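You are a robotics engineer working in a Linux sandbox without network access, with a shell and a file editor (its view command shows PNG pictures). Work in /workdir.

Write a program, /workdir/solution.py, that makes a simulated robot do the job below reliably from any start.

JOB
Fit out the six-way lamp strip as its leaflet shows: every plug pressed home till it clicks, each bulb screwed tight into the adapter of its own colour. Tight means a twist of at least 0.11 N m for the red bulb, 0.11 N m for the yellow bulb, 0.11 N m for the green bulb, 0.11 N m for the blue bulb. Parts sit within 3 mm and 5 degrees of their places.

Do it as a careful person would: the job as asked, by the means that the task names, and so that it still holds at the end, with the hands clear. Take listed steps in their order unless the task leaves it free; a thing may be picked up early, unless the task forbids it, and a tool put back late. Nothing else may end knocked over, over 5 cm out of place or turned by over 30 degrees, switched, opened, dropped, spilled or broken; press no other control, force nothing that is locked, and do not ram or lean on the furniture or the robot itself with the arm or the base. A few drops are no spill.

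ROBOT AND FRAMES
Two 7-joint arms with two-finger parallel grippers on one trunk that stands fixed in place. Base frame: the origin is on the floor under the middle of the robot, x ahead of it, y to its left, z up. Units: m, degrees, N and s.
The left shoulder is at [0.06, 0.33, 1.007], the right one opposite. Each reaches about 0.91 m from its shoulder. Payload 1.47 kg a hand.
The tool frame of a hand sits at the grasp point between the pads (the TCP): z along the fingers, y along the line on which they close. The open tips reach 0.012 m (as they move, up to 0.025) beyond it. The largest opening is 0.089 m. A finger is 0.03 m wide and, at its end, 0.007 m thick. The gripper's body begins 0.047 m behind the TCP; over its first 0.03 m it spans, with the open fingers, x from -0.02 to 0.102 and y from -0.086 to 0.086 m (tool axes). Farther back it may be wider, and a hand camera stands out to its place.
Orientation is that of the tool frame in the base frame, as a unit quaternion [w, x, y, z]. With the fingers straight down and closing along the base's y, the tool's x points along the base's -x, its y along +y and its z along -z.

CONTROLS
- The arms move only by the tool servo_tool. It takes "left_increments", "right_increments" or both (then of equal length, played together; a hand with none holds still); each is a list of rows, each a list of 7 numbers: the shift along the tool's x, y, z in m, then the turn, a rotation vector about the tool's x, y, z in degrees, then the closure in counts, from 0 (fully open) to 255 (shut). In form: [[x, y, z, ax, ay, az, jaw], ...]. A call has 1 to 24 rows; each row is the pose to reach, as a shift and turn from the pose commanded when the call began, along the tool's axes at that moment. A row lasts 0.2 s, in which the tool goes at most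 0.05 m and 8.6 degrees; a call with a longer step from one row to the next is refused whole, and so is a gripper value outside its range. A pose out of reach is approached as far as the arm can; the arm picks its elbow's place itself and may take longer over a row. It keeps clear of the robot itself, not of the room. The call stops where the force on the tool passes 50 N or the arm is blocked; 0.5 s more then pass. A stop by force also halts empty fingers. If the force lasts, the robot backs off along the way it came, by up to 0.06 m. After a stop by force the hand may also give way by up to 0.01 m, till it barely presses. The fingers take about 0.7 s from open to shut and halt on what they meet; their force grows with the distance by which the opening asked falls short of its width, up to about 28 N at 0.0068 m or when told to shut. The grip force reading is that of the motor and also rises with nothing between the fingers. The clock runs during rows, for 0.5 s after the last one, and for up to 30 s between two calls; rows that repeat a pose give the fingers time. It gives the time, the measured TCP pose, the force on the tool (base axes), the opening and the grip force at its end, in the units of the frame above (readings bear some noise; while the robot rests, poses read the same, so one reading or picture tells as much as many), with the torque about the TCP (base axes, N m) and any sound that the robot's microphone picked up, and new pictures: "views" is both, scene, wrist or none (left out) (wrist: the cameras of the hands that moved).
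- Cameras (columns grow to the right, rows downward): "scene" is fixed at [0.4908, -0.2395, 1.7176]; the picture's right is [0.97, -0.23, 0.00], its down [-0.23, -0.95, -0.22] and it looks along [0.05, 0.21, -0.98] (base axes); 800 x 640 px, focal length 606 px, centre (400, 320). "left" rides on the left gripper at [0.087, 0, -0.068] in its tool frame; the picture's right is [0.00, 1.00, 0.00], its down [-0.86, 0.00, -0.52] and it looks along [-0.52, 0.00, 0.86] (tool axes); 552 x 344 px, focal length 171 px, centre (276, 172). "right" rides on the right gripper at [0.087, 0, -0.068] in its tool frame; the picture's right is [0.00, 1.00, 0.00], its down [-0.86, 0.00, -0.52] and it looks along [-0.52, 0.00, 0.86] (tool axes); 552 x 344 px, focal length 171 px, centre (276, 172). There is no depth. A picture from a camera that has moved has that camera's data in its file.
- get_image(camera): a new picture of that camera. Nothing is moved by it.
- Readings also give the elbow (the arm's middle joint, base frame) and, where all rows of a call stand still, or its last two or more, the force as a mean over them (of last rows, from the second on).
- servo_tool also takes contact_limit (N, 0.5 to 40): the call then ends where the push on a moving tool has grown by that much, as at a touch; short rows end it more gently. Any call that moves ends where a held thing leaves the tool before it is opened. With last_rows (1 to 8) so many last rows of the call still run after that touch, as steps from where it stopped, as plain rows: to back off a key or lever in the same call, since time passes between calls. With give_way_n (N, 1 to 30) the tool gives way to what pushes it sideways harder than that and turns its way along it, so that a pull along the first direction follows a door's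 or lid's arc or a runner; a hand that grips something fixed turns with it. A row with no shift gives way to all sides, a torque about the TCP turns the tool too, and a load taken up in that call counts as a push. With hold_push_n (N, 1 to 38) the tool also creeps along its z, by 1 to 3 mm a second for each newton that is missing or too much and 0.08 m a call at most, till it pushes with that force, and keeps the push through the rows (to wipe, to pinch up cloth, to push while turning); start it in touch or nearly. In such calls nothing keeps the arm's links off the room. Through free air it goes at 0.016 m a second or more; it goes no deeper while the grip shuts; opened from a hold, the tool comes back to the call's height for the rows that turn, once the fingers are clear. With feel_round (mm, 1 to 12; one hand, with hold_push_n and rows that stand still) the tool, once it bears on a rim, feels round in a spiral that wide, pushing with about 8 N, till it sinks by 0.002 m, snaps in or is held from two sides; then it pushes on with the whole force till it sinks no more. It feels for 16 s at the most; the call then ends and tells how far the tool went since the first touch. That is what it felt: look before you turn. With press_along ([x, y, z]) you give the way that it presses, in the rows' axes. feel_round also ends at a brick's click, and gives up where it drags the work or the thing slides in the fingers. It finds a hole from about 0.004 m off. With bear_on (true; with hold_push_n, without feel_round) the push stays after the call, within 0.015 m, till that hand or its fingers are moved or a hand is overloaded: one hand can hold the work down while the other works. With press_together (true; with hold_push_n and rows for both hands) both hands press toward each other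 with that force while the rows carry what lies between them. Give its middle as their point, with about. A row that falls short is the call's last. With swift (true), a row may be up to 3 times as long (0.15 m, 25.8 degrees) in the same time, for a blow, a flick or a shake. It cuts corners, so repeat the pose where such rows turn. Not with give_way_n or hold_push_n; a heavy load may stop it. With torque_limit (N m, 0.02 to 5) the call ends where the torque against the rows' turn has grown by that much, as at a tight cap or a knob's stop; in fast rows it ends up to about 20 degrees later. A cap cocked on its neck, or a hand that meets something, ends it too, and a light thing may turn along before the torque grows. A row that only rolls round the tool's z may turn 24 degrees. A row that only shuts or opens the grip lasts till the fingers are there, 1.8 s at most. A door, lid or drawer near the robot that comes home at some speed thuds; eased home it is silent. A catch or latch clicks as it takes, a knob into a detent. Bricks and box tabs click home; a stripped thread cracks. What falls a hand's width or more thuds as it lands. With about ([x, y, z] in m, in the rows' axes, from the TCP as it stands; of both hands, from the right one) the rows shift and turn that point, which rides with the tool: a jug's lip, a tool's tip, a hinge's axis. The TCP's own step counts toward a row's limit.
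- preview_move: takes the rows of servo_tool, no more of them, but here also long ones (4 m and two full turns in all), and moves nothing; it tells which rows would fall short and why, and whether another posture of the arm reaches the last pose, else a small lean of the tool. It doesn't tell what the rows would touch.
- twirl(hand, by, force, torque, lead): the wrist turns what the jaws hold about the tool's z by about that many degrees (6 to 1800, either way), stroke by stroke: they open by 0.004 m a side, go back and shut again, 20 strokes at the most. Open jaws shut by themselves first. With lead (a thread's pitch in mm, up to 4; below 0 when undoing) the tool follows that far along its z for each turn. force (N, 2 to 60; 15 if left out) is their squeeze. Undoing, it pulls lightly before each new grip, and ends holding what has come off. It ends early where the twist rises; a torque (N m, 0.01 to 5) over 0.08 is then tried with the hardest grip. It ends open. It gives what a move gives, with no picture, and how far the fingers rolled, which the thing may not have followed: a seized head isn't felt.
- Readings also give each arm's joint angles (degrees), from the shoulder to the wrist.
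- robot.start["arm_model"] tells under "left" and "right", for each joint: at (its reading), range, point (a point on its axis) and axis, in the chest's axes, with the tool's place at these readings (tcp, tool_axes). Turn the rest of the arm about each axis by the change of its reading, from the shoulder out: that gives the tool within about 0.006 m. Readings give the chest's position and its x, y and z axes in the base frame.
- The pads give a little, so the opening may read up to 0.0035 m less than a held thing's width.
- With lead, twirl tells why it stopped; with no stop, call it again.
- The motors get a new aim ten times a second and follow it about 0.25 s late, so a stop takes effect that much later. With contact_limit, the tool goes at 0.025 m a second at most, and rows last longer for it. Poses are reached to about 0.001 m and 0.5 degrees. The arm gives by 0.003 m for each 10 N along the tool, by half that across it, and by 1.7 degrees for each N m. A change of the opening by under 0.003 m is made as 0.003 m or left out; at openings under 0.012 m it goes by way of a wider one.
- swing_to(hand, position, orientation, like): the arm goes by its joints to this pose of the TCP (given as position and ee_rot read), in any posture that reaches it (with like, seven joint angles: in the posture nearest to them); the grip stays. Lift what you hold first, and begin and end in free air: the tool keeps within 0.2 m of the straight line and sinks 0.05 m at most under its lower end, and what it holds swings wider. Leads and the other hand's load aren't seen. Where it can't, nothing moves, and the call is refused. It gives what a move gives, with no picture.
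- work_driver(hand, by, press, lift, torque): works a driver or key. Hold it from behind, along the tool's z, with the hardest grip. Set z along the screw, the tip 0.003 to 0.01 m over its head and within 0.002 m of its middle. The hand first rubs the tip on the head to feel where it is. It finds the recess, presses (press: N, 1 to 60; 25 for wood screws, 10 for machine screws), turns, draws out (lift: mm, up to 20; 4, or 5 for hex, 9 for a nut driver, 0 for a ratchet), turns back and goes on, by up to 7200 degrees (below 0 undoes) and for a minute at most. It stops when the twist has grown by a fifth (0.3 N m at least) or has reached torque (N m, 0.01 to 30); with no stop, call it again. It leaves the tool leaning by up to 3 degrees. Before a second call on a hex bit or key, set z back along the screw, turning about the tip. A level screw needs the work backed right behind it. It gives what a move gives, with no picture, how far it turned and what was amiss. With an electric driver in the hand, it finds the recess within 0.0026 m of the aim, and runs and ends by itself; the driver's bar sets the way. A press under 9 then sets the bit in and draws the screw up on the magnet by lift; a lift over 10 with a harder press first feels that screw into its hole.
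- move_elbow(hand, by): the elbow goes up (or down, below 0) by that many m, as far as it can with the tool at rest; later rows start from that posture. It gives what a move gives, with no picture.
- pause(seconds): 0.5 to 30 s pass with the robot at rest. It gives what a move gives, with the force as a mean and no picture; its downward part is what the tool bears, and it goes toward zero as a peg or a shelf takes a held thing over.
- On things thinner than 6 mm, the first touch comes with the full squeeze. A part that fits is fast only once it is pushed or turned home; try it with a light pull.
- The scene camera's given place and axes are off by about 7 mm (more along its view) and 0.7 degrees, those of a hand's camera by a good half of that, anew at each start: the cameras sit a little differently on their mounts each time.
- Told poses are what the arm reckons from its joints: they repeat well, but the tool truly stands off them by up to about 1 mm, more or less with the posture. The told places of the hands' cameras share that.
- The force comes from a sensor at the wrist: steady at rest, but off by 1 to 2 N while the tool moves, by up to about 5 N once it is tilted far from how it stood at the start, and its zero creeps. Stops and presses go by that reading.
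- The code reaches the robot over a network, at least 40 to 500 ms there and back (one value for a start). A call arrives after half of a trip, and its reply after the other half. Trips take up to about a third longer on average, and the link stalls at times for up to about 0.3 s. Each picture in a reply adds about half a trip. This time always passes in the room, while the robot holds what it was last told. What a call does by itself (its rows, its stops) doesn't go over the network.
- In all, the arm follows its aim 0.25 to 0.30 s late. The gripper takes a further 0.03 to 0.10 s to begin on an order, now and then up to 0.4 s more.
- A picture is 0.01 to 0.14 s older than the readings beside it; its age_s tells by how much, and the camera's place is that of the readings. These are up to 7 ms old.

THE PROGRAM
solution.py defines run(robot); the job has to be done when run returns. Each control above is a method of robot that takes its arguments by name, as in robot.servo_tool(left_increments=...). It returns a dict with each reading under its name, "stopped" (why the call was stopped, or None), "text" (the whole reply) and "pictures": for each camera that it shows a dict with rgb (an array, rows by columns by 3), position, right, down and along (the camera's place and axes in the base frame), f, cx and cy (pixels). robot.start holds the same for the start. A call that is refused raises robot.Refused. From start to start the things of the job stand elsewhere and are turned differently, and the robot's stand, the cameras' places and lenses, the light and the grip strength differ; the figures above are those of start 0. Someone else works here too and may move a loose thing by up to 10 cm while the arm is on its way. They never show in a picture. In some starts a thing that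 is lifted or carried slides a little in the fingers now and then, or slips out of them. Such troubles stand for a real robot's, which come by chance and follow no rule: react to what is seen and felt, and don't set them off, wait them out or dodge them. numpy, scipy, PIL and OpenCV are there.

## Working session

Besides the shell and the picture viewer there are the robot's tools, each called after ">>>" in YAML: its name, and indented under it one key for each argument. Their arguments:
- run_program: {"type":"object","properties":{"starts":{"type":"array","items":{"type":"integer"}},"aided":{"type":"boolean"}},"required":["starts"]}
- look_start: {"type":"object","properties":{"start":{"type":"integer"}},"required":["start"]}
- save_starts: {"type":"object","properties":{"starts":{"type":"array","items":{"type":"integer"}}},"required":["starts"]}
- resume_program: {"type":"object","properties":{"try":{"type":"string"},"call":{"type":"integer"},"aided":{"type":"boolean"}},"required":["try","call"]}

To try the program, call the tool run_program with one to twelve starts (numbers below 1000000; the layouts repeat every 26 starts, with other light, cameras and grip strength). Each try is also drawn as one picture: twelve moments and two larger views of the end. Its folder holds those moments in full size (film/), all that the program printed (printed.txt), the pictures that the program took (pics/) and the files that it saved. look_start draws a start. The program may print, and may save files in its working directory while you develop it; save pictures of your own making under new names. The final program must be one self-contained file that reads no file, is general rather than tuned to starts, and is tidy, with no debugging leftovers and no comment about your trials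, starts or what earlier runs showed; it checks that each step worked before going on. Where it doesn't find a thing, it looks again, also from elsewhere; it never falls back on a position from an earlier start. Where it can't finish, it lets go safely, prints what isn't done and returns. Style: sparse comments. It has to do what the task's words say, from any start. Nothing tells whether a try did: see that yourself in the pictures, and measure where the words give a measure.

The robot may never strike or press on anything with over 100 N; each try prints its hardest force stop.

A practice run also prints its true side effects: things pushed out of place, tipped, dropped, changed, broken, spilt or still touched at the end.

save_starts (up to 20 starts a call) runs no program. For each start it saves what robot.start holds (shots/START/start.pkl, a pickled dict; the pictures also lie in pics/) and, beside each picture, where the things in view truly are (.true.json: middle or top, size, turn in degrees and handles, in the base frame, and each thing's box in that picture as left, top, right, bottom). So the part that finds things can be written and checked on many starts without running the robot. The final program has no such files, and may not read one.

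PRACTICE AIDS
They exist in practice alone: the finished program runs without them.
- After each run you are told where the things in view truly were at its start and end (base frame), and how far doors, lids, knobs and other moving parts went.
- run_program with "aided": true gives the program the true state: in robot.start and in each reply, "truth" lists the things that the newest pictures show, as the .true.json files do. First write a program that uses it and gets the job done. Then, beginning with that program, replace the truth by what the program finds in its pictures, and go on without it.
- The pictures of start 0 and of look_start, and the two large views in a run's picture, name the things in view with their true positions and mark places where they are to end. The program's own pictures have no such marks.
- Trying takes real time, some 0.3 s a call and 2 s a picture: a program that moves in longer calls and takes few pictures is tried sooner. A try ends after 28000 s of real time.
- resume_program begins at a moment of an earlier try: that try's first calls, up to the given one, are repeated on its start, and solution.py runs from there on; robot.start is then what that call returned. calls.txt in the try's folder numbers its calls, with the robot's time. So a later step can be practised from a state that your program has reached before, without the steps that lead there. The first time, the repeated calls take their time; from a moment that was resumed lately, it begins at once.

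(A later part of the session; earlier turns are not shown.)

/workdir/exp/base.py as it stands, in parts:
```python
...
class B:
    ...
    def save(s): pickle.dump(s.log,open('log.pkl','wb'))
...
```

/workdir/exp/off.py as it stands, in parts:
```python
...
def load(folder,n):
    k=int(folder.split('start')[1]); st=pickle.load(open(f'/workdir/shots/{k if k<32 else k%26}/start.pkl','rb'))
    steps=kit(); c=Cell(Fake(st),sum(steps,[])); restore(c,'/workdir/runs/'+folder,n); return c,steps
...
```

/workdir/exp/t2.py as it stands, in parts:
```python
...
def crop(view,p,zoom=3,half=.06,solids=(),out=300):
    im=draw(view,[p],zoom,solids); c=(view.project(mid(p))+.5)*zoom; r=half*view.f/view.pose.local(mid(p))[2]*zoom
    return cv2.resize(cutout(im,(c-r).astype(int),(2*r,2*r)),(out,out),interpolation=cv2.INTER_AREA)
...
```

```bash
cd /workdir && cat src/h_cell.py; cat src/j_job.py
```

```text
# ---------------------------------------------------------------- looking and moving about

DOWN = np.diag([-1.0, 1, -1])


class Cell:
    """The robot, and what it knows of the bench and the parts."""

    def __init__(self, robot, parts):
        self.robot, self.parts = robot, parts
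        self.readings = dict(robot.start)
        self.hands = [Hand(robot, name, self.readings) for name in ("left", "right")]
        self.mounts = {camera: np.zeros(6) for camera in ("left", "right", "scene")}
        self.bench, self.fitted = None, []
        self.views, self.gauge_views = [], []
        self.random = np.random.default_rng(0)

    def others(self, part=None):
        return [p for p in self.parts if p.pose and p is not part]

    def adapter(self, bulb):
        return next(p for p in self.parts if p.kind == "adapter" and p.colour == bulb.colour)

    def scenery(self, part=None):
        return self.bench.fixtures() + self.others(part)

    def obstacles(self, part=None):
        columns = [Box(Pose(hand.chain.shoulder), np.array([-0.07, -0.07, -0.27]), np.array([0.07, 0.07, -0.08]))
                   for hand in self.hands]
        if not self.bench:
            return columns
        pins = [box for p in self.others(part) if not p.upright for box in p.pin_boxes()]
        return self.scenery(part) + pins + self.bench.surroundings() + columns

    def take_turn(self, hand):
        """Only one arm is over the bench at a time."""
        for other in self.hands:
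            if other is not hand:
                self.park(other)

    def get_clear(self, hand, body):
        """Rise straight up from between things, so that the arm may swing."""
        rises = np.arange(0, 0.121, 0.01)
        room = body.room(hand.pose.p + np.outer(rises, EZ), [hand.pose.R] * len(rises), self.obstacles(), 0.02)
        if rise := rises[np.argmax(room > 0.006)]:
            hand.rise(rise)

    def go(self, hand, posture):
        body = Body(hand.gap, hand.load)
        self.get_clear(hand, body)
        for stride, rise in ((np.inf, 0), (1.0, 0), (0.7, 0.08)):
            route = hand.chain.route(hand.q, posture, body, self.obstacles(), bool(hand.load), stride, rise)
            if route is None:
                break
            with suppress(NoWay):
                for hop in route:
                    hand.swing(hop)
                return
        raise NoWay("no clear way for the arm")

    def go_to_any(self, hand, poses, costs=0.0, then=None):
        poses = list(poses)
        q, cost = hand.chain.postures([(pose, pose) for pose in poses], hand.q, self.obstacles())
        cost += effort(hand.q, q) + np.reshape(costs, (-1, 1)) + (0 if then is None else effort(q, then))
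        for k in np.argsort(cost, axis=None)[:5]:
            if np.isfinite(cost.flat[k]):
                with suppress(NoWay):
                    return self.go(hand, q.reshape(-1, 7)[k])
        raise NoWay("out of the arm's reach")

    def park(self, hand):
        if not hand.parked:
            side = np.sign(hand.chain.shoulder[1])
            spot = hand.chain.shoulder + 0.33 * heading(88 * side) + 0.09 * EZ
            self.go_to_any(hand, [Pose(spot, turn(EZ, 88 * side + by) @ DOWN) for by in range(-120, 121, 60)])
            hand.parked = True

    def aim_camera(self, hand, target, spots, then=None):
        """Bring the hand's camera to one of the spots, with the target in view above the fingers."""
        sight = hand.lens.R @ unit([0, -0.25, 1])
        held = along(hand.lens.p, sight).inverse()
        poses = [along(spot, target - spot) @ level(0, 0, 0, roll) @ held for spot in spots for roll in range(0, 360, 30)]
        room = Body(hand.gap).room([p.p for p in poses], [p.R for p in poses], self.obstacles(), 0.02)
        clear = np.flatnonzero(room > 0.012)
        if not len(clear):
            raise Setback("no room for the camera")
        self.take_turn(hand)
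        self.go_to_any(hand, [poses[k] for k in clear], 0.25 * (clear // 12), then)

    def look(self, hand):
        view = hand.look(self.mounts[hand.name])
        held = [hand.load.moved(view.tool @ hand.load.pose)] if hand.load else []
        fit_bench([view], self.bench, self.mounts, self.others() + held, reaches=(4, 3, 2, 1.5, 1.5), free="arm")
        if view.matches < 15:
            view.place(self.mounts[hand.name])
        self.views = self.views[-3:] + [view]
        return view

    def overview(self):
        for hand in self.hands:
            self.park(hand)
        return View(self.robot.get_image(camera="scene")["pictures"]["scene"], "scene", self.mounts["scene"])

    def set_up(self):
        for hand in self.hands:
            hand.jaw = 0.0
            hand.rise(max(hand.chain.shoulder[2] + 0.08 - hand.pose.p[2], 0))
        for _ in range(3):
            scene = self.overview()
            bench = find_bench(scene)
            if bench:
                break
        else:
            raise Setback("the rack and the strip are not in sight")
        self.bench, self.gauge_views = bench, [scene]
        self.gauge(min(self.hands, key=lambda hand: np.linalg.norm(hand.chain.shoulder - bench.rack.p)))
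        self.recognise(self.gauge_views, self.parts)

    def gauge(self, hand):
        """Fit the bench and the cameras' mounts to pictures of the bench between the wide open fingers."""
        if any(view.camera == hand.name for view in self.gauge_views):
            return
        hand.set_gap(FULL_GAP)
        views = []
        for x in sorted((-0.1, 0.1), key=lambda x: np.linalg.norm(self.bench.rack.at([x, 0, 0]) - hand.pose.p)):
            target = self.bench.rack.at([x, 0.07, 0])
            inward = unit((hand.chain.shoulder - target) * [1, 1, 0])
            self.aim_camera(hand, target, [target + 0.24 * EZ + back * inward for back in (0.02, 0.08, 0.14)])
            views.append(hand.look(self.mounts[hand.name]))
        first = len(self.gauge_views) == 1
        bench = shift_bench(views, self.bench) if first else self.bench
        bench, mounts = fit_bench(views, bench, self.mounts, self.others(), reaches=(9, 7, 5, 3, 2, 1.5))
        if sum(view.matches for view in views) < 100:
            raise Setback("the hand's camera does not make out the bench")
        if first:
            told = self.gauge_views[0].told
            mounts["scene"] = (told.inverse() @ bench.strip @ self.bench.strip.inverse() @ told).as_nudge()
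        self.gauge_views += views
        self.bench, self.mounts = fit_bench(self.gauge_views, bench, mounts, self.others(), reaches=(6, 4, 3, 2, 1.5, 1.5))
        self.views = views

    def sites(self, part):
        """Where a part can stand."""
        rack, strip = self.bench.rack, self.bench.strip
        if part.shape.pins:
            return ([rack @ Pose(p) for p in (*HOLES, *SLOTS)]
                    + [strip @ level(*(p - depth * EZ), SOCKET_TURN) for p in SOCKETS for depth in (-0.002, SOCKET_DEPTH)])
        return ([rack @ Pose(p - HOLE_DEPTH * EZ) for p in HOLES]
                + [p.mouth(turned) for p in self.fitted if p.kind == "adapter" for turned in (0, 360, THREAD_TURN)])

    def recognise(self, views, wanted):
        """Place the wanted parts by these pictures, the surest first, no two in one spot."""
        settled = [p for p in self.others() if p not in wanted]
        solids, options = self.bench.fixtures() + settled, {}
        for part in wanted:
            if part.name not in options:
                found = [c for view in views for c in candidates(view, part, self.bench, settled, self.sites(part))[:4]]
                options[part.name] = found if len(views) == 1 else [refine(views, c, solids) for c in found]
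        before = {part: part.pose for part in wanted}
        for part in wanted:
            part.pose = None
        for found in sorted((c for found in options.values() for c in found), key=lambda c: -c.score):
            free = [p for p in wanted if p.name == found.name and not p.pose]
            if free and found.score > 0.45 and all(np.linalg.norm(p.centre - found.centre) > 0.033 for p in self.others()):
                part = min(free, key=lambda p: np.linalg.norm(before[p].p - found.pose.p) if before[p] else 1)
                old, part.pose = before[part], found.pose
                if old and np.linalg.norm(old.p - found.pose.p) < 0.006 and old.z @ found.pose.z > 0.98:
                    part.pose = along(found.pose.p, found.pose.z, old.R[:, 0])

    def survey(self):
        """Find all loose parts anew: from above, and those still missing with the hands' cameras."""
        self.views = []
        self.recognise([self.overview()], [p for p in self.parts if p not in self.fitted])
        for x, y in ((-0.18, 0.0), (0.18, 0.0), (0.15, 0.2), (-0.15, 0.2)):
            missing = [p for p in self.parts if not p.pose]
            target = self.bench.rack.at([x, y, 0])
            hand = min(self.hands, key=lambda hand: np.linalg.norm(hand.chain.shoulder - target))
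            if missing:
                self.gauge(hand)
                inward = unit((hand.chain.shoulder - target) * [1, 1, 0])
                self.aim_camera(hand, target, [target + 0.24 * EZ + back * inward for back in (0.02, 0.08, 0.14)])
                self.recognise([self.look(hand)], missing)

    def review(self, part):
        """Refit the part and its neighbours to the latest pictures; raise if one of them has gone."""
        for p in self.others():
            if p in self.fitted or np.linalg.norm(p.centre - part.centre) > 0.15:
                continue
            solids = self.scenery(p)
            if in_sight(self.views[-1], p, solids) > (0.4 if p is part else 0.8):
                found = refine(self.views, p, solids)
                if not is_there(self.views[-1], found, solids):
                    raise Setback(f"the {p.name} is not where it was")
                p.pose = found.pose

    def inspect(self, hand, part, then):
        """Look closely at a lying part from both sides, which also shows how its pins are turned."""
        target = part.pose.at((0.015 if part.shape.pins else 0.04) * EZ)
        side, footward = unit(np.cross(EZ, part.pose.z)), -unit(part.pose.z * [1, 1, 0])
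        inward = unit((hand.chain.shoulder - target) * [1, 1, 0])
        self.views = []
        for sign in sorted((-1, 1), key=lambda s: -s * side @ (hand.pose.p - target)):
            ways = [EZ + 0.35 * sign * side + 0.35 * part.shape.pins * footward + lean * inward for lean in (0, 0.3, 0.6)]
            spots = [target + far * unit(way) for way in ways for far in (0.14, 0.18)]
            self.aim_camera(hand, target, sorted(spots, key=lambda s: self.hidden(s, part)), then)
            self.look(hand)
        self.review(part)
        if part.shape.pins:
            part.pose, part.pins_known = pin_turn(self.views, part, self.scenery(part))[0], True

    def hidden(self, eye, part):
        line = np.linspace(part.pose.at(part.shape.foot / 2 * EZ), eye, 20)
        return clearance(line, 0, self.scenery(part), 0.005) < 0.002
# ---------------------------------------------------------------- the job

# The leaflet's steps: kind, colour and the sockets (from the left) that the part may go in.
LEAFLET = [[("night light", "lilac", (1, 4))] * 2,
           [("adapter", "red", (0,)), ("adapter", "yellow", (2,)), ("adapter", "green", (3,)), ("adapter", "blue", (5,))],
           [("bulb", "red", (0,))], [("bulb", "yellow", (2,))], [("bulb", "green", (3,))], [("bulb", "blue", (5,))]]
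MOST_SETBACKS, MOST_MOVES = 7, 14


def in_mouth(cell, part):
    return (part.kind == "bulb" and part.upright
            and np.linalg.norm(part.pose.p - cell.adapter(part).mouth(THREAD_TURN / 2).p) < 0.011)


def moves(cell, part, aside=False):
    """What can be done with a part: (cost, plan, action). aside: it only has to get out of the way."""
    solids = cell.obstacles(part)

    def luck():
        return cell.random.uniform(0, part.tries)

    if in_mouth(cell, part):
        plan = plan_turning(part, cell.hands, solids, luck)
        return [(plan.cost, plan, None)] if plan else []
    hole, rest = (hole_goal, stand_up), (rest_goal, lay_down)
    ways = [(6, *hole), (7, *rest)] if part.upright else [(2, *hole), (4.5, *rest)]
    if part.kind == "bulb" and not aside:
        ways.append((0, mouth_goal, stand_up))
    elif part.upright and not aside:
        ways += [(0, socket_goal, plug_in)] if part.pins_known else [(1, *rest), (5, socket_goal, plug_in)]
    found = []
    for detour, goal, action in sorted(ways, key=lambda way: way[0]):
        if all(detour + 0.8 < move[0] for move in found):
            if plan := plan_move(part, goal(cell, part), cell.hands, solids, luck):
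                found.append((plan.cost + detour, plan, action))
    return found


def next_move(cell, parts):
    """The best move for one of the parts or, if they are hemmed in, for a loose neighbour."""
    found = []
    for part in sorted(parts, key=lambda p: not p.upright):
        if all(move[0] > 2.8 for move in found):
            found += [(cost + part.tries, *move) for cost, *move in moves(cell, part)]
    loose = [p for p in cell.others() if p not in cell.fitted + parts]
    for gap, k in sorted((min(np.linalg.norm(p.centre - q.centre) for q in parts), k) for k, p in enumerate(loose)):
        if not found and gap < 0.13:
            found = moves(cell, loose[k], aside=True)
    if not found:
        raise Setback("no way to take the " + " or the ".join(p.name for p in parts))
    return min(found, key=lambda move: move[0])[1:]


def advance(cell, parts):
    plan, action = next_move(cell, parts)
    part = plan.part
    try:
        cell.gauge(plan.hand)
        if not part.upright:
            cell.inspect(plan.hand, part, plan.posture)
            plan, action = min(moves(cell, part, part not in parts) or [(0, plan, action)], key=lambda move: move[0])[1:]
            cell.gauge(plan.hand)
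        if action:
            pick(cell, plan)
            action(cell, plan.hand, plan.goal)
        else:
            screw_in(cell, plan)
    except Setback:
        part.tries += 1
        raise


def recover(cell):
    for hand in cell.hands:
        unload(cell, hand)
    cell.survey()


def kit():
    steps = [[Part(kind, colour) for kind, colour, _ in step] for step in LEAFLET]
    for step, entries in zip(steps, LEAFLET):
        for part, (_, _, sockets) in zip(step, entries):
            part.sockets = sockets
    return steps


def complete(cell, step):
    """Work at one step of the leaflet until it is done or has gone wrong too often."""
    setbacks, unsure = 0, False
    for _ in range(MOST_MOVES * len(step)):
        pending = [p for p in step if p not in cell.fitted]
        if not pending or setbacks > MOST_SETBACKS + len(step):
            break
        try:
            if unsure or not any(p.pose for p in pending):
                recover(cell)
            unsure = False
            if not any(p.pose for p in pending):
                raise Setback("not found: " + ", ".join(p.name for p in pending))
            advance(cell, [p for p in pending if p.pose])
        except Setback as setback:
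            print(setback)
            setbacks, unsure = setbacks + 1, True
    return all(p in cell.fitted for p in step)


def work(cell, steps):
    return all(complete(cell, step) for step in steps)


def run(robot):
    steps = kit()
    cell = Cell(robot, sum(steps, []))
    cell.set_up()
    work(cell, steps)
    for hand in cell.hands:
        with suppress(Setback):
            unload(cell, hand)
            cell.park(hand)
    left = [p.name for p in cell.parts if p not in cell.fitted]
    print("Not done: " + ", ".join(left) if left else "The lamp strip is fitted out.")
```

```bash
cd /workdir && cat src/i_handling.py; cat exp/dev.py; cat exp/off.py; cat lg.sh lf.sh
```

```text
# ---------------------------------------------------------------- handling

TIGHT = 0.155


def hole_goal(cell, part):
    sites = [cell.bench.rack @ Pose(p - (0 if part.shape.pins else HOLE_DEPTH) * EZ) for p in HOLES]
    free = [s for s in sites if clearance(s.p + np.outer([0.02, 0.045], EZ), 0.026, cell.others(part), 0.01) > 0
            and not (part.pose and np.linalg.norm(s.p - part.pose.p) < 0.008)]
    return Goal(free, TOP_SLANTS if part.pose and part.upright else SIDE_SLANTS,
                PIN_LENGTH if part.shape.pins else HOLE_DEPTH)


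def mouth_goal(cell, part):
    return Goal([cell.adapter(part).mouth()], TOP_SLANTS if part.upright else STEM_SLANTS, THREAD_DEPTH)


def socket_goal(cell, part):
    homes = [cell.bench.strip @ level(*(SOCKETS[k] - SOCKET_DEPTH * EZ), SOCKET_TURN) for k in part.sockets]
    free = [h for h in homes if all(np.linalg.norm(h.p - p.pose.p) > 0.025 for p in cell.others(part))]
    return Goal(free, TOP_SLANTS, PIN_LENGTH + SOCKET_DEPTH - 0.005, keyed=True, sweep=30)


def rest_goal(cell, part):
    """Places to lay a part down along the middle of the rack."""
    sites = [laid(part, cell.bench.rack.at([x, 0, part.shape.radius]), bearing(cell.bench.rack.R[:, 0]) + yaw)
             for x in (-0.14, -0.07, 0, 0.07, 0.14) for yaw in (0, 180)]
    axis = np.outer([-0.015, 0.02, 0.055], EZ)
    return Goal([s.pose for s in sites if clearance(s.pose.at(axis), 0.032, cell.others(part), 0.01) > 0],
                ANY_SLANTS, 0.014)


def holding(hand, part):
    return -0.006 < hand.gap - 2 * part.shape.radius < 0.003


def centred(part, pose):
    """The pose in the tool frame once the jaws have drawn the part to their middle."""
    centre = pose.at(part.shape.grip * EZ) * [1, 0, 1]
    axis = unit(centre - pose.p if part.kind == "bulb" else pose.z * [1, 0, 1])
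    return along(centre - part.shape.grip * axis, axis, pose.R[:, 0])


def secure(hand):
    """Whether the pads still bear on the load's full width."""
    x, _, z = hand.load.pose.at(np.outer(np.linspace(*hand.load.shape.waist, 20), EZ)).T
    return ((np.abs(x) < 0.013) & (z < tip_reach(hand.gap) + 0.001)).mean() > 0.12


def grasp(cell, plan):
    """Shut the fingers on the part where it is. Gives the arm's drift there."""
    hand, part = plan.hand, plan.part
    planned = part.moved(part.pose)
    cell.take_turn(hand)
    hand.set_gap(plan.opening)
    cell.go(hand, plan.posture)
    view = cell.look(hand)
    cell.review(part)
    swivel = Rotation.align_vectors([part.pose.z], [planned.pose.z])[0].as_matrix()
    tool = Pose(part.centre + swivel @ (plan.tool.p - planned.centre), swivel @ plan.tool.R)
    if np.linalg.norm(tool.p - plan.tool.p) > 0.012:
        raise Setback(f"the {part.name} has moved")
    aim = view.drift.inverse() @ tool
    hand.follow([aim @ Pose(-back * EZ) for back in np.linspace(APPROACH - 0.004, 0, 11)] + [aim], contact_limit=6)
    if np.linalg.norm(hand.pose.p - aim.p) < 0.004:
        hand.set_gap(0)
    if hand.jaw < 255 or not holding(hand, part):
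        hand.set_gap(plan.opening)
        hand.move(hand.aim @ Pose(-APPROACH * EZ), 0.01)
        raise Setback(f"the fingers did not get hold of the {part.name}")
    hand.part, hand.load = part, part.moved(centred(part, (view.drift @ hand.pose).inverse() @ part.pose))
    part.pose, cell.views = None, []
    return view.drift


def pick(cell, plan):
    hand, name = plan.hand, plan.part.name
    grasp(cell, plan)
    hand.rise(LIFT)
    check_load(cell, hand)
    if not secure(hand):
        put_down_here(cell, hand)
        raise Setback(f"the {name} was sliding out of the fingers")


def check_load(cell, hand):
    """Measure how the part sits in the hand. Gives the arm's drift."""
    if not holding(hand, hand.load):
        raise Setback(f"the {hand.load.name} slipped from the fingers")
    view = cell.look(hand)
    seen = fit_load(view, hand.load)
    # Seen from its top, a plug's depth and lean show less exactly than they are known from the grasp.
    slack = 0.004 if seen.shape.pins and hand.load.pose.z[2] < -0.75 else 0
    if seen.score > 0.35 and np.linalg.norm(seen.tip - hand.load.tip) > slack:
        hand.load.pose = seen.pose
    return view.drift


def bring(cell, hand, goal):
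    """Bring the load above one of the goal's sites. Gives the pose it is to have there."""
    solids = cell.obstacles()
    seats = [s for s in goal.seats(hand.load, hand.load.pose, solids) if not goal.keyed or s[3] % 180 == 0]
    seats = within_reach(hand, seats, 30)
    if seats:
        q, cost = hand.chain.postures([goal.station(*s[1:3]) for s in seats], hand.q, solids)
        cost += effort(hand.q, q) + np.array([[s[0] + np.linalg.norm(s[1].p - hand.pose.p)] for s in seats])
        for i, k in zip(*np.unravel_index(np.argsort(cost, axis=None)[:5], cost.shape)):
            if np.isfinite(cost[i, k]):
                with suppress(NoWay):
                    cell.go(hand, q[i, k])
                    return seats[i][2]
    raise NoWay(f"no way to bring the {hand.load.name} to its place")


def carry(cell, hand, goal):
    """As bring, but again if the load shifts on the way. Also gives the arm's drift at the site."""
    for _ in range(3):
        before = hand.load.moved(hand.load.pose)
        pose, drift = bring(cell, hand, goal), check_load(cell, hand)
        if angle_between(before.pose.z, hand.load.pose.z) < 8 and np.linalg.norm(before.centre - hand.load.centre) < 0.007:
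            return pose, drift
    raise Setback(f"the {hand.load.name} keeps sliding in the fingers")


def lower(hand, seat, gently_at, last=-0.004):
    """Go down to the seat until something is felt, slowly near the given heights. Gives the height left."""
    hand.ease()
    height, poses = (hand.aim.p - seat.p)[2], []
    while not poses or height > last and len(poses) < 24:
        above = min([height - h - 0.0035 for h in gently_at if h - 0.004 < height] + [1])
        height -= np.clip(above, 0.0012, 0.005)
        poses.append(seat.shifted(height * EZ))
    hand.follow(poses, contact_limit=3)
    return (hand.pose.p - seat.p)[2]


def let_go(cell, hand, pose):
    shape = hand.load.shape
    hand.set_gap(loose_gap(hand.load))
    hand.part.pose, hand.part, hand.load, cell.views = pose, None, None, []
    hand.rise(shape.top - shape.grip + 0.028)


def put_down_here(cell, hand):
    low = hand.aim.shifted((cell.bench.table + hand.load.shape.radius - hand.aim.at(hand.load.centre)[2]) * EZ)
    for _ in range(3):
        if lower(hand, low, []) < 0 or hand.readings["stopped"]:
            break
    let_go(cell, hand, hand.pose @ hand.load.pose)


def lay_down(cell, hand, goal):
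    pose, drift = carry(cell, hand, goal)
    lower(hand, drift.inverse() @ pose @ hand.load.pose.inverse(), [0], -0.006)
    let_go(cell, hand, pose)


def set_in(cell, hand, goal):
    """Stand the load in a hole, trying beside it where its foot catches on the rim. Gives its pose there."""
    pose, drift = carry(cell, hand, goal)
    seat = drift.inverse() @ pose @ hand.load.pose.inverse()
    outward = unit(np.cross(seat.R[:, 1], EZ))
    if hand.load.shape.pins:
        probes = [k * 2.4 * pose.R[:, 0] for k in (0, 1, -1, 2, -2)] + [k * outward for k in (4, -4, 7, -7)]
    else:
        probes = [k * outward for k in (0, 4, -4, 9, -9)] + [k * seat.R[:, 1] for k in (3, -3)]
    for shift in probes:
        if lower(hand, seat.shifted(shift * MM), [goal.depth, 0]) < 0.006:
            return pose
        hand.rise(max(0.004, seat.p[2] + goal.depth + 0.003 - hand.pose.p[2]))
    hand.rise(0.01)
    raise Setback(f"the {hand.load.name} does not go in")


def stand_up(cell, hand, goal):
    let_go(cell, hand, set_in(cell, hand, goal))


def find_holes(hand, home):
    """Twist the plug on the socket's floor, at one spot after another, until its pins drop in."""
    def height():
        return (hand.pose @ hand.load.pose).p[2] - home.p[2]

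    for x, y in ((0, 0), (0, -3), (0, 3), (3, 0), (-3, 0)):
        seat = home @ level(x * MM, y * MM, 0, 20) @ hand.load.pose.inverse()
        hand.move(seat.shifted((PIN_LENGTH + 0.005) * EZ))
        floor = lower(hand, seat, [PIN_LENGTH, PIN_LENGTH - 0.004], PIN_LENGTH - 0.008)
        if not hand.press(5, np.linspace(0, 40, 21), torque_limit=0.06, give_way_n=2):
            hand.press(9, [-2, -4, -6, -6, -6, -6], torque_limit=0.1, give_way_n=2)
            if height() < floor - 0.0035 or height() < PIN_LENGTH - 0.0045:
                return True
        hand.rise(PIN_LENGTH + 0.005 - height())
    return False


def plug_in(cell, hand, goal):
    part, (pose, drift) = hand.part, carry(cell, hand, goal)
    if not find_holes(hand, drift.inverse() @ pose):
        part.pins_known = False
        raise Setback(f"the pins of the {part.name} do not find their holes")
    for force in (26, 32, 38):
        hand.press(force, np.clip(-15 * hand.twist(), -5, 5) * np.minimum(np.arange(1, 9) / 2, 1), give_way_n=3)
        if hand.heard("snap"):
            let_go(cell, hand, pose)
            return cell.fitted.append(part)
    hand.rise(goal.depth + HOVER)
    raise Setback(f"the {part.name} did not click")


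def tighten(hand, centre):
    """Turn on in small steps. True once the twist is there, False if it does not come."""
    rest, step = hand.twist(), 3
    for _ in range(6):
        hand.follow([about(centre, EZ, -step * t) @ hand.aim for t in (0.5, 1, 1, 1)])
        missing = TIGHT - (hand.twist() - rest)
        if missing < 0:
            return True
        step = np.clip(100 * missing + 2, 2, 6)
    return False


def screw_in(cell, plan):
    hand, part, sweep = plan.hand, plan.part, plan.goal.sweep
    drift = grasp(cell, plan)
    middle = hand.pose
    centre = middle.at(hand.load.centre)
    stand = along(centre - part.shape.grip * EZ, EZ)
    hand.load.pose = middle.inverse() @ stand
    turned, span, resists, tight = 0, sweep, False, False
    try:
        while turned < 1.5 * THREAD_TURN:
            before = hand.pose
            if resists:
                tight, resists = tighten(hand, centre), False
            else:
                angles = np.linspace(0, span, 1 + int(np.ceil(span / 6.5)))[1:]
                resists = not hand.press(3 + 3 * min(part.tries, 2), angles, torque_limit=0.06, give_way_n=2)
            turned -= Rotation.from_matrix(hand.pose.R @ before.R.T).as_rotvec(degrees=True)[2] - 5 * resists
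            if tight:
                break
            hand.set_gap(loose_gap(part))
            hand.move((about(centre, EZ, sweep) @ middle).shifted(-THREAD_LEAD * min(turned, THREAD_TURN) / 360 * EZ))
            hand.set_gap(0)
            span = 2 * sweep
            if not holding(hand, part):
                break
    finally:
        let_go(cell, hand, drift @ stand.shifted(-THREAD_LEAD * min(turned, THREAD_TURN) / 360 * EZ))
    if not tight:
        raise Setback(f"the {part.name} does not get tight")
    cell.fitted.append(part)


def unload(cell, hand):
    """Put down what the hand still holds: in a hole, on the rack, or else where it is."""
    for goal, action in ((hole_goal, stand_up), (rest_goal, lay_down)):
        if hand.load and holding(hand, hand.load):
            with suppress(Setback):
                action(cell, hand, goal(cell, hand.part))
    if hand.load and holding(hand, hand.load):
        put_down_here(cell, hand)
    hand.part = hand.load = None
import pickle,time,os
np.set_printoptions(precision=1,suppress=True,linewidth=250)
class Proxy:
    def __init__(s,r,n=0): s.r=r; s.n=n; s.start=r.start; s.Refused=r.Refused; s.t=0; s.truth=None; s.log=open('log.txt','w'); s.pics=open('pics.pkl','wb')
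    def __getattr__(s,k):
        def f(**a):
            try: o=getattr(s.r,k)(**a)
            except s.r.Refused as e: say('REFUSED',k,e); raise
            s.n+=1
            if k=='get_image': s.truth=o.get('truth'); s.pic=o['pictures'][a['camera']]; return o
            s.t=o['t']; h=a.get('hand') or [x for x in a if 'incr' in x][0].split('_')[0]
            ex=[l[:170].replace('the commanded pose is now the measured one','').replace('the force on the tool changed by as much as was asked','force') for l in o['text'].split('\n') if not l.startswith(('t:','left','right','chest'))]
            opt={x:v for x,v in a.items() if x in('contact_limit','hold_push_n','torque_limit','feel_round','swift')}
            print('    ',s.n,o['t'],h[0],k[:5],len(a.get(h+'_increments',[])),*opt.items(),np.array(o[h+'_position'])*1e3,'g',round(o[h+'_finger_gap']*1e3,1),'F',o[h+'_force'],'T',o[h+'_wrist_torque'],np.rint(o[h+'_joint angles']).astype(int) if k=='swing_to' else '',*ex,file=s.log,flush=True)
            return o
        return f
PX=None
def say(*a):
    if PX: print(PX.n,round(PX.t),*a,file=PX.log,flush=True)
def tname(p): return 'dome night light' if p.kind=='night light' else f'{p.colour} bulb'+' adapter'*(p.kind=='adapter')
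def err(p,pose=None):
    pose=pose or p.pose; m=pose.at(EZ*(p.shape.top+p.shape.foot)/2); T=[t for t in (PX.truth or []) if t['name']==tname(p)]
    s=f'{p.name} {m*1e3} tilt {angle_between(pose.z,EZ):.0f}'
    if not T: return s
    t=min(T,key=lambda t:np.linalg.norm(m-t['centre']))
    return s+f' ERR {(m-t["centre"])*1e3} tilt {t["tilt"]} yaw {t["yaw"]} pins {bearing(pose.R[:,0]):.0f}/{np.degrees(np.arcsin(pose.R[2,0])):.0f}'
def hook(owner,name,before=None,after=None):
    f=getattr(owner,name) if owner else globals()[name]
    def g(*a,**k):
        if before: before(*a,**k)
        t=time.process_time()
        try: r=f(*a,**k)
        except Setback as e:
            if not hasattr(e,'told'): e.told=1; say('SETBACK',e)
            raise
        if after: after(r,time.process_time()-t,*a,**k)
        return r
    setattr(owner,name,g) if owner else globals().__setitem__(name,g)
def state(c): return dict(bench=c.bench,mounts=c.mounts,parts=[(p.pose,p.tries,p in c.fitted) for p in c.parts],gauged=[v.camera for v in c.gauge_views],hands=[(h.aim,h.jaw,h.load and (h.load.kind,h.load.colour,h.load.pose),h.parked,h.lens) for h in c.hands],held=[h.part and c.parts.index(h.part) for h in c.hands])
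def plain(x):
    if isinstance(x,Pose): return {'P':(x.p,x.R)}
    if isinstance(x,Bench): return {'B':(plain(x.rack),plain(x.strip))}
    if isinstance(x,dict): return {k:plain(v) for k,v in x.items()}
    if isinstance(x,(list,tuple)): return [plain(v) for v in x]
    return x
def unplain(x):
    if isinstance(x,dict): return Pose(*x['P']) if 'P' in x else Bench(*map(unplain,x['B'])) if 'B' in x else {k:unplain(v) for k,v in x.items()}
    return [unplain(v) for v in x] if isinstance(x,list) else x
def keep(c,v): pickle.dump(dict(n=PX.n,pic=PX.pic,cam=v.camera,gap=v.gap,truth=PX.truth,state=plain(state(c))),PX.pics); PX.pics.flush()
def checkpoint(c,*a,**k):
    pickle.dump((plain(state(c)),c.readings|{'pictures':{}},[{k:plain(x) for k,x in v.__dict__.items() if k not in('screens','masks')}|{'rgb':v.rgb.astype(np.float16)} for v in c.gauge_views] if not os.path.exists('g%d'%len(c.gauge_views)) else None),open(f'cp{PX.n}.pkl','wb')); open('g%d'%len(c.gauge_views),'a').write(f'{PX.n} '); say('== checkpoint')
def restore(c,folder,n):
    st,rd,gv=pickle.load(open(f'{folder}/cp{n}.pkl','rb')); st=unplain(st)
    gv=gv or pickle.load(open(f'{folder}/cp%s.pkl'%open(f'{folder}/g%d'%len(st['gauged'])).read().split()[0],'rb'))[2]
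    c.bench,c.mounts=st['bench'],st['mounts']; c.readings.update(rd)
    for d in gv:
        v=View.__new__(View); v.__dict__.update(unplain(d)); v.rgb=v.rgb.astype(np.float32); v.masks={}; v.glare=np.float32(getattr(v,'glare',0*v.rgb[...,0])); v.screens=gripper_boxes(v.tool,v.gap,False) if v.tool else []; c.gauge_views.append(v)
    for p,(pose,tries,f) in zip(c.parts,st['parts']):
        p.pose,p.tries=pose,tries
        if f: c.fitted.append(p)
    for h,(aim,jaw,load,parked,lens) in zip(c.hands,st['hands']): h.aim,h.jaw,h.load,h.parked,h.lens=aim,jaw,load and Part(*load),parked,lens
    for h,k in zip(c.hands,st.get('held',[None,None])): h.part=None if k is None else c.parts[k]
def slant(pl): z=pl.tool.R.T@pl.part.pose.z; return round(np.degrees(np.arctan2(z[0],-z[2])))
def install():
    hook(Cell,'look',after=lambda v,t,c,h:(keep(c,v),say(' look',v.matches,'drift',(v.drift.at(v.tool.at([0,0,.06]))-v.tool.at([0,0,.06]))*1e3)))
    hook(Cell,'overview',after=lambda v,t,c:keep(c,v))
    hook(Cell,'gauge',after=lambda r,t,c,h:t>.05 and say('gauge',h.name,c.bench.rack.p*1e3,round(bearing(c.bench.rack.R[:,0]),2),c.bench.rack.local(c.bench.strip.p)*1e3,c.mounts[h.name]*1e3,[v.matches for v in c.gauge_views],f'{t:.1f}s'))
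    hook(Cell,'recognise',after=lambda r,t,c,v,w:[say('  found',err(p) if p.pose else p.name+' MISSING') for p in w]+[say(f'  {t:.1f}s')])
    hook(Cell,'review',after=lambda r,t,c,p:say(' review',err(p)))
    hook(Cell,'inspect',after=lambda r,t,c,h,p,q:say(' inspect',err(p)))
    hook(Cell,'go'); hook(Cell,'survey')
    hook(None,'next_move',after=lambda r,t,c,p:say('plan',(r[1] or screw_in).__name__,r[0].goal.sweep,r[0].part.name,r[0].hand.name,'cost %.2f'%r[0].cost,'slant',slant(r[0]),'roll %.0f'%np.degrees(np.arcsin(r[0].tool.R[2,1])),'open %.0f'%(r[0].opening*1e3),f'{t:.1f}s'))
    hook(None,'check_load',after=lambda v,t,c,h:say(' load',h.load.centre*1e3,h.load.pose.z*57.3,err(h.load,v@c.views[-1].tool@h.load.pose)))
    hook(None,'lower',after=lambda r,t,*a:say(' lower -> %.1f'%(r*1e3)))
    hook(None,'advance',before=checkpoint)
    hook(None,'pick',before=lambda c,p:say('NOTE pick',p.part.name,p.hand.name,'cost %.2f'%p.cost,'slant',slant(p),'depth %.0f'%(p.goal.depth*1e3)))
    hook(None,'recover',before=checkpoint)
    hook(Hand,'twist',after=lambda r,t,h:say(' twist %.3f'%r))
    hook(None,'screw_in',after=lambda r,t,c,p:say('NOTE screwed',p.part.pose.p-c.adapter(p.part).mouth(720).p))
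real_run=run
def run(robot):
    global PX
    install()
    if RESUME:
        robot.start['pictures']=pickle.load(open('/workdir/shots/0/start.pkl','rb'))['pictures']
        st,rd,_=pickle.load(open('/workdir/runs/%s/cp%d.pkl'%RESUME,'rb')); robot.start.update({k:v for k,v in rd.items() if k not in robot.start})
        PX=Proxy(robot,RESUME[1]); steps=kit(); cell=Cell(PX,sum(steps,[])); restore(cell,'/workdir/runs/'+RESUME[0],RESUME[1]); ONWARD(cell,steps)
    else:
        PX=Proxy(robot); FROM_START(PX)
RESUME=None; FROM_START=real_run; ONWARD=work
import sys,json,pickle,time,os; sys.path.insert(0,'/workdir')
exec(open('/workdir/lib.py').read()); exec(open('/workdir/exp/dev.py').read())
from PIL import Image
from mont import mont
class Fake:
    Refused=KeyError
    def __init__(s,st): s.start=st
def load(folder,n):
    k=int(folder.split('start')[1]); st=pickle.load(open(f'/workdir/shots/{k if k<32 else k%26}/start.pkl','rb'))
    steps=kit(); c=Cell(Fake(st),sum(steps,[])); restore(c,'/workdir/runs/'+folder,n); return c,steps
def show(pl): return f'{pl.hand.name[0]} c{pl.cost:.1f} sl{slant(pl)} ro{np.degrees(np.arcsin(pl.tool.R[2,1])):.0f} op{pl.opening*1e3:.0f}' if pl else 'NONE'
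def pics(folder):
    f=open(f'/workdir/runs/{folder}/pics.pkl','rb'); out=[]
    while True:
        try: out.append(pickle.load(f))
        except EOFError: return out
_st=pickle.load(open('/workdir/shots/0/start.pkl','rb')); LENS=Hand(Fake(_st),'left',_st).lens
def rec(r):
    S=unplain(r['state']); v=View(r['pic'],r['cam'],S['mounts'][r['cam']],LENS.inverse() if r['cam']!='scene' else None,r['gap'])
    parts=[p.moved(x[0]) for p,x in zip(sum(kit(),[]),S['parts']) if x[0]]; L=None
    if v.tool:
        fit_bench([v],S['bench'],S['mounts'],parts,reaches=(4,3,2,1.5,1.5),free='arm')
        L=S['hands'][r['cam']=='right'][2]; L=L and Part(*L)
    return v,S,parts,L
#!/bin/bash
# terse log: plans, setbacks, odd calls
for d in "$@"; do echo "## $d"; grep -E "plan |SETBACK|REFUSED|MISSING|heard|NOTE" $d/log.txt | sed -E 's/\[[^]]*\] g/g/; s/ T \[[^]]*\]//; s/cost /c/; s/slant /sl/; s/roll /ro/; s/open /op/' | cut -c1-150 | awk '{k=$3 $4 $5 $6 $7; if(k!=l||$3!="plan")print; l=k}'; done
#!/bin/bash
# full log from call $2 (to $3)
sed -E 's/the commanded pose.*//; s/stopped in row/STOP/; s/ \((left|right) hand\)//; s/the torque grew by the amount asked/torque/; s/\(.(contact_limit|hold_push_n|torque_limit|feel_round)., ([0-9.]+)\)/\1=\2/g; s/contact_limit/cl/; s/hold_push_n/push/; s/torque_limit/tl/; s/^ +//; s/, /,/g; s/  +/ /g' runs/$1/log.txt | awk -v a=${2:-0} -v b=${3:-99999} '$1>=a && $1<=b' | cut -c1-${W:-170}
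```

```bash
cd /workdir && grep found runs/027_start9/log.txt; ls runs/027_start9 runs/027_start9/pics shots/9 shots/9/pics; cat exp/t10.py exp/pv.py; python3 -c "
import json
d=json.load(open('shots/9/pics/'+[f for f in __import__('os').listdir('shots/9/pics') if 'scene.true' in f][0]))
for t in (d if isinstance(d,list) else d.get('things',d)): print(t)
" | cut -c1-250
```

```text
10 17   found night light [ 356.3 -242.4  752. ] tilt 90 ERR [ 0.3 -0.4 -2. ] tilt 90 yaw 149.0 pins -31/-0
10 17   found night light [537.7 -37.4 756.5] tilt 89 ERR [-0.3 -0.4  1.5] tilt 81 yaw -79.0 pins 90/-0
10 17   found red adapter [330.2 185.2 751. ] tilt 90 ERR [ 14.2 -35.8   1. ] tilt 90 yaw 112.0 pins -158/-0
10 17   found yellow adapter [579.8 153.3 762.1] tilt 104 ERR [37.8 -0.7 10.1] tilt 76 yaw -91.0 pins -91/-0
10 17   found green adapter [ 526.  -131.   749.6] tilt 88 ERR [-0.  -1.  -0.4] tilt 89 yaw 168.0 pins 168/0
10 17   found blue adapter [ 340.1 -154.3  749.7] tilt 90 ERR [ 0.1 -1.3 -0.3] tilt 90 yaw -99.0 pins 170/-0
10 17   found red bulb [342.3  28.9 750.5] tilt 78 ERR [ 0.3 -0.1  1.5] tilt 78 yaw -87.0 pins -177/-0
10 17   found yellow bulb [463.1 252.4 750.2] tilt 78 ERR [ 0.1 -0.6  1.2] tilt 78 yaw 8.0 pins -83/-0
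10 17   found green bulb [341.6 158.5 781.2] tilt 78 ERR [-12.4   9.5  13.2] tilt 0 yaw 173.0 pins 53/1
10 17   found blue bulb [ 481.  -223.7  750.2] tilt 78 ERR [ 0.  -0.7  1.2] tilt 78 yaw 140.0 pins -36/-0
runs/027_start9:
calls.txt
cp10.pkl
film
film.png
g3
log.txt
pics
pics.pkl
printed.txt
solution.py

runs/027_start9/pics:
000_left.json
000_left.png
000_right.json
000_right.png
000_scene.json
000_scene.png
006_scene.json
006_scene.png
010_left.json
010_left.png
012_left.json
012_left.png

shots/9:
pics
start.pkl

shots/9/pics:
000_left.json
000_left.png
000_left.true.json
000_right.json
000_right.png
000_right.true.json
000_scene.json
000_scene.png
000_scene.true.json
from off import *
for f,n in (('012_start0',11),('013_start3',11)):
    c,steps=load(f,n); print(f)
    for p in c.parts[:6]: p.pose=socket_goal(c,p).sites[0]; c.fitted.append(p)
    for p in c.parts[6:]:
        t=time.time()
        print('  ',p.name,[(a and a.__name__,round(k,1),show(pl)) for k,pl,a in moves(c,p)],f'{time.time()-t:.1f}s')
        p.pose=c.adapter(p).mouth(); t=time.time()
        print('     ',[(pl.goal.sweep,show(pl)) for k,pl,a in moves(c,p)],f'{time.time()-t:.1f}s'); c.fitted.append(p)
# usage: pv.py folder:n[,n..] ...  -> tmp/a.png with believed outlines
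from off import *
ims=[]
for a in sys.argv[1:]:
    f,ns=a.split(':'); ns=[int(x) for x in ns.split(',')]
    st=pickle.load(open('/workdir/shots/0/start.pkl','rb')); lens=Hand(Fake(st),'left',st).lens
    for r in pics(f):
        if r['n'] in ns:
            S=unplain(r['state']); v=View(r['pic'],r['cam'],S['mounts'][r['cam']],lens.inverse() if r['cam']!='scene' else None,r['gap'])
            parts=[p.moved(x[0]) for p,x in zip(sum(kit(),[]),S['parts']) if x[0]]
            if v.tool:
                fit_bench([v],S['bench'],S['mounts'],parts,reaches=(4,3,2,1.5,1.5),free='arm')
                L=S['hands'][r['cam']=='right'][2]
                if L: parts.append(Part(L[0],L[1],v.drift@v.tool@L[2]))
            im=np.array(r['pic']['rgb']).copy(); k=1.4 if v.tool else 1; im=cv2.resize(im,None,fx=k,fy=k,interpolation=cv2.INTER_CUBIC)
            for p in parts:
                pts=p.pose.at(p.shape.outline(p.pose.local(v.pose.p))[0])
                if p.shape.pins: pts=np.vstack([pts,p.pose.at([[s*PIN_SPREAD,0,-h] for s in(-1,1) for h in(.004,.011,.018)])])
                for q in (v.project(pts)+.5)*k-.5:
                    if np.abs(q).max()<3000: cv2.circle(im,tuple(np.rint(q).astype(int).tolist()),0,(255,0,255),-1)
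            cv2.putText(im,f'{f} {r["n"]}',(5,15),0,.5,(255,255,0)); ims.append(im)
Image.fromarray(mont(ims,min(2,len(ims)))).save('/workdir/tmp/a.png')
{'name': 'dome night light', 'centre': [0.356, -0.242, 0.754], 'size': [0.047, 0.047, 0.073], 'yaw': 149.0, 'tilt': 90, 'foot_top_z': [0.721, 0.786], 'box': [512, 321, 558, 357]}
{'name': 'dome night light', 'centre': [0.538, -0.037, 0.755], 'size': [0.047, 0.047, 0.073], 'yaw': -79.0, 'tilt': 81, 'foot_top_z': [0.716, 0.793], 'box': [383, 205, 413, 251]}
{'name': 'red bulb adapter', 'centre': [0.316, 0.221, 0.75], 'size': [0.041, 0.041, 0.081], 'yaw': 112.0, 'tilt': 90, 'foot_top_z': [0.73, 0.771], 'box': [210, 351, 267, 389]}
{'name': 'yellow bulb adapter', 'centre': [0.542, 0.154, 0.752], 'size': [0.041, 0.041, 0.081], 'yaw': -91.0, 'tilt': 76, 'foot_top_z': [0.723, 0.782], 'box': [265, 203, 292, 254]}
{'name': 'green bulb adapter', 'centre': [0.526, -0.13, 0.75], 'size': [0.041, 0.041, 0.081], 'yaw': 168.0, 'tilt': 89, 'foot_top_z': [0.725, 0.775], 'box': [429, 217, 482, 248]}
{'name': 'blue bulb adapter', 'centre': [0.34, -0.153, 0.75], 'size': [0.041, 0.041, 0.081], 'yaw': -99.0, 'tilt': 90, 'foot_top_z': [0.73, 0.771], 'box': [450, 333, 504, 362]}
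{'name': 'red bulb', 'centre': [0.342, 0.029, 0.749], 'size': [0.045, 0.045, 0.076], 'yaw': -87.0, 'tilt': 78, 'foot_top_z': [0.719, 0.779], 'box': [336, 338, 385, 367]}
{'name': 'yellow bulb', 'centre': [0.463, 0.253, 0.749], 'size': [0.045, 0.045, 0.076], 'yaw': 8.0, 'tilt': 78, 'foot_top_z': [0.719, 0.779], 'box': [203, 258, 232, 304]}
{'name': 'green bulb', 'centre': [0.354, 0.149, 0.768], 'size': [0.045, 0.045, 0.076], 'yaw': 173.0, 'tilt': 0, 'foot_top_z': [0.73, 0.806], 'box': [264, 329, 295, 359]}
{'name': 'blue bulb', 'centre': [0.481, -0.223, 0.749], 'size': [0.045, 0.045, 0.076], 'yaw': 140.0, 'tilt': 78, 'foot_top_z': [0.713, 0.785], 'box': [494, 250, 538, 279]}
{'name': 'stopper rod', 'centre': [0.508, -0.31, 0.806], 'size': [0.023, 0.023, 0.105], 'yaw': -90.0, 'tilt': 0, 'foot_top_z': [0.754, 0.859]}
{'name': 'stand post', 'centre': [0.45, -0.31, 0.8], 'size': [0.02, 0.02, 0.132], 'yaw': -90.0, 'tilt': 0, 'foot_top_z': [0.734, 0.866], 'box': [567, 267, 577, 281]}
{'name': 'bean hopper', 'centre': [0.58, -0.31, 0.778], 'size': [0.056, 0.056, 0.085], 'yaw': -90.0, 'tilt': 0, 'foot_top_z': [0.736, 0.821]}
{'name': 'spacer sleeve', 'centre': [0.385, -0.395, 0.745], 'size': [0.022, 0.021, 0.03], 'yaw': -90.0, 'tilt': 0, 'foot_top_z': [0.73, 0.76], 'box': [617, 307, 637, 324]}
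{'name': 'clamp knob', 'centre': [0.38, -0.485, 0.741], 'size': [0.036, 0.036, 0.021], 'yaw': -90.0, 'tilt': 0, 'foot_top_z': [0.73, 0.751], 'box': [669, 313, 695, 329]}
{'name': 'swing arm', 'centre': [0.46, -0.488, 0.741], 'size': [0.132, 0.038, 0.022], 'yaw': -96.0, 'tilt': 0, 'foot_top_z': [0.73, 0.752]}
```

```bash
cd /workdir && python3 -c "
from PIL import Image
im=Image.open('runs/027_start9/pics/006_scene.png').crop((170,130,620,450)).resize((1350,960),Image.BICUBIC); im.save('tmp/b.png')"; PYTHONPATH=$PYTHONPATH:exp python3 exp/pv.py 027_start9:10,9,8,7
```

```text
Traceback (most recent call last):
  File "/workdir/exp/pv.py", line 22, in <module>
    Image.fromarray(mont(ims,min(2,len(ims)))).save('/workdir/tmp/a.png')
                    ~~~~^^^^^^^^^^^^^^^^^^^^^
  File "/workdir/mont.py", line 3, in mont
    h=max(i.shape[0] for i in ims); w=max(i.shape[1] for i in ims)
ValueError: max() iterable argument is empty
```

View /workdir/tmp/b.png

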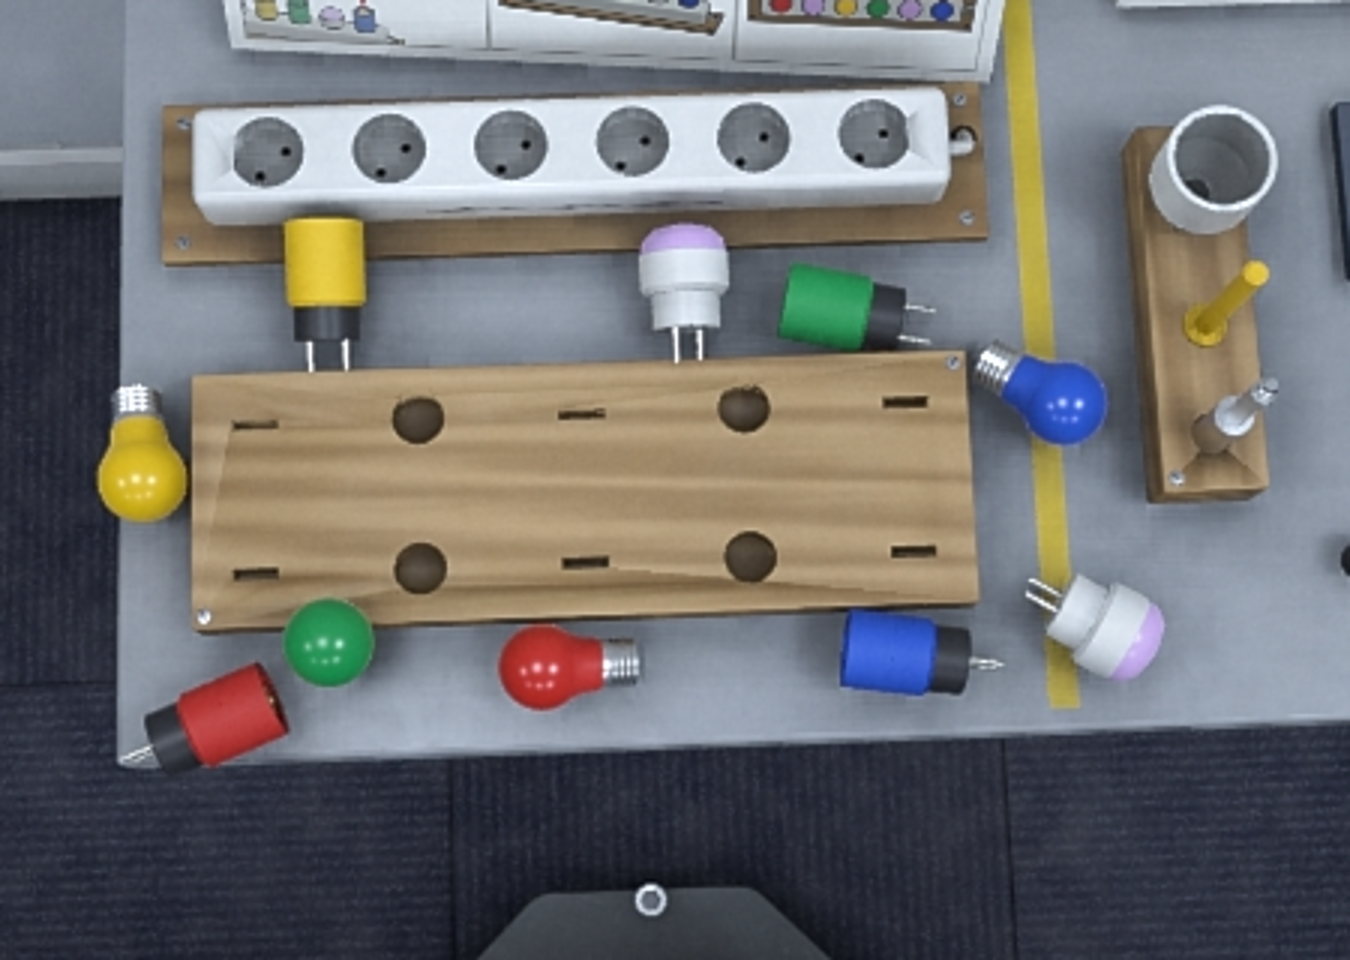

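```bash
cd /workdir && python3 - <<'E'
import json
for k in range(32):
    d=json.load(open(f'shots/{k}/pics/000_scene.true.json'))
    d=d if isinstance(d,list) else d.get('things',d)
    P=[t for t in d if 'bulb' in t['name'] or 'night' in t['name']]
    odd=[f"{t['name'].replace('bulb adapter','ad').replace('dome night light','NL')}:t{t['tilt']}z{t['centre'][2]*1000:.0f}" for t in P if not ((t['name'].endswith('bulb') and abs(t['tilt']-78)<=2) or (not t['name'].endswith('bulb') and abs(t['tilt']-90)<=2)) or t['centre'][2]>0.7555]
    print(k,len(P),' '.join(odd))
E
ls exp
```

```text
0 10 yellow ad:t0z777
1 10 red ad:t0z777
2 10 NL:t73z752 green ad:t76z752 green bulb:t0z772
3 10 yellow ad:t0z777 green bulb:t0z772
4 10 red ad:t0z777 red bulb:t89z752
5 10 
6 10 blue ad:t0z777
7 10 yellow ad:t0z777 green bulb:t70z747
8 10 NL:t83z754 yellow bulb:t0z772
9 10 NL:t81z755 yellow ad:t76z752 green bulb:t0z768
10 10 blue bulb:t75z750
11 10 red ad:t0z777 yellow ad:t96z754 blue ad:t98z756
12 10 red bulb:t89z752 yellow bulb:t0z772 green bulb:t89z752
13 10 red bulb:t90z752 green bulb:t72z747
14 10 blue ad:t0z777
15 10 
16 10 blue bulb:t0z772
17 10 yellow bulb:t89z752 blue bulb:t0z772
18 10 blue ad:t0z777
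19 10 yellow ad:t97z756 green bulb:t0z772 blue bulb:t0z772
20 10 
21 10 blue ad:t0z777 red bulb:t0z772
22 10 NL:t0z773 red bulb:t0z772
23 10 red bulb:t72z747 yellow bulb:t89z752
24 10 yellow bulb:t89z752 green bulb:t0z772
25 10 NL:t0z773 green ad:t0z777
26 10 yellow ad:t0z777
27 10 red ad:t0z777
28 10 NL:t73z752 green ad:t76z752 green bulb:t0z772
29 10 yellow ad:t0z777 green bulb:t0z772
30 10 red ad:t0z777 red bulb:t89z752
31 10 
ba.py
base.py
col.py
dev.py
e10.py
e11.py
e12.py
e2.py
e3.py
e4.py
e5.py
e6.py
e7.py
e8.py
e9.py
meas.py
meas2.py
off.py
plugs.py
pv.py
t1.py
t10.py
t11.py
t12.py
t13.py
t14.py
t15.py
t16.py
t17.py
t18.py
t19.py
t2.py
t20.py
t3.py
t4.py
t5.py
t6.py
t7.py
t8.py
t9.py
```

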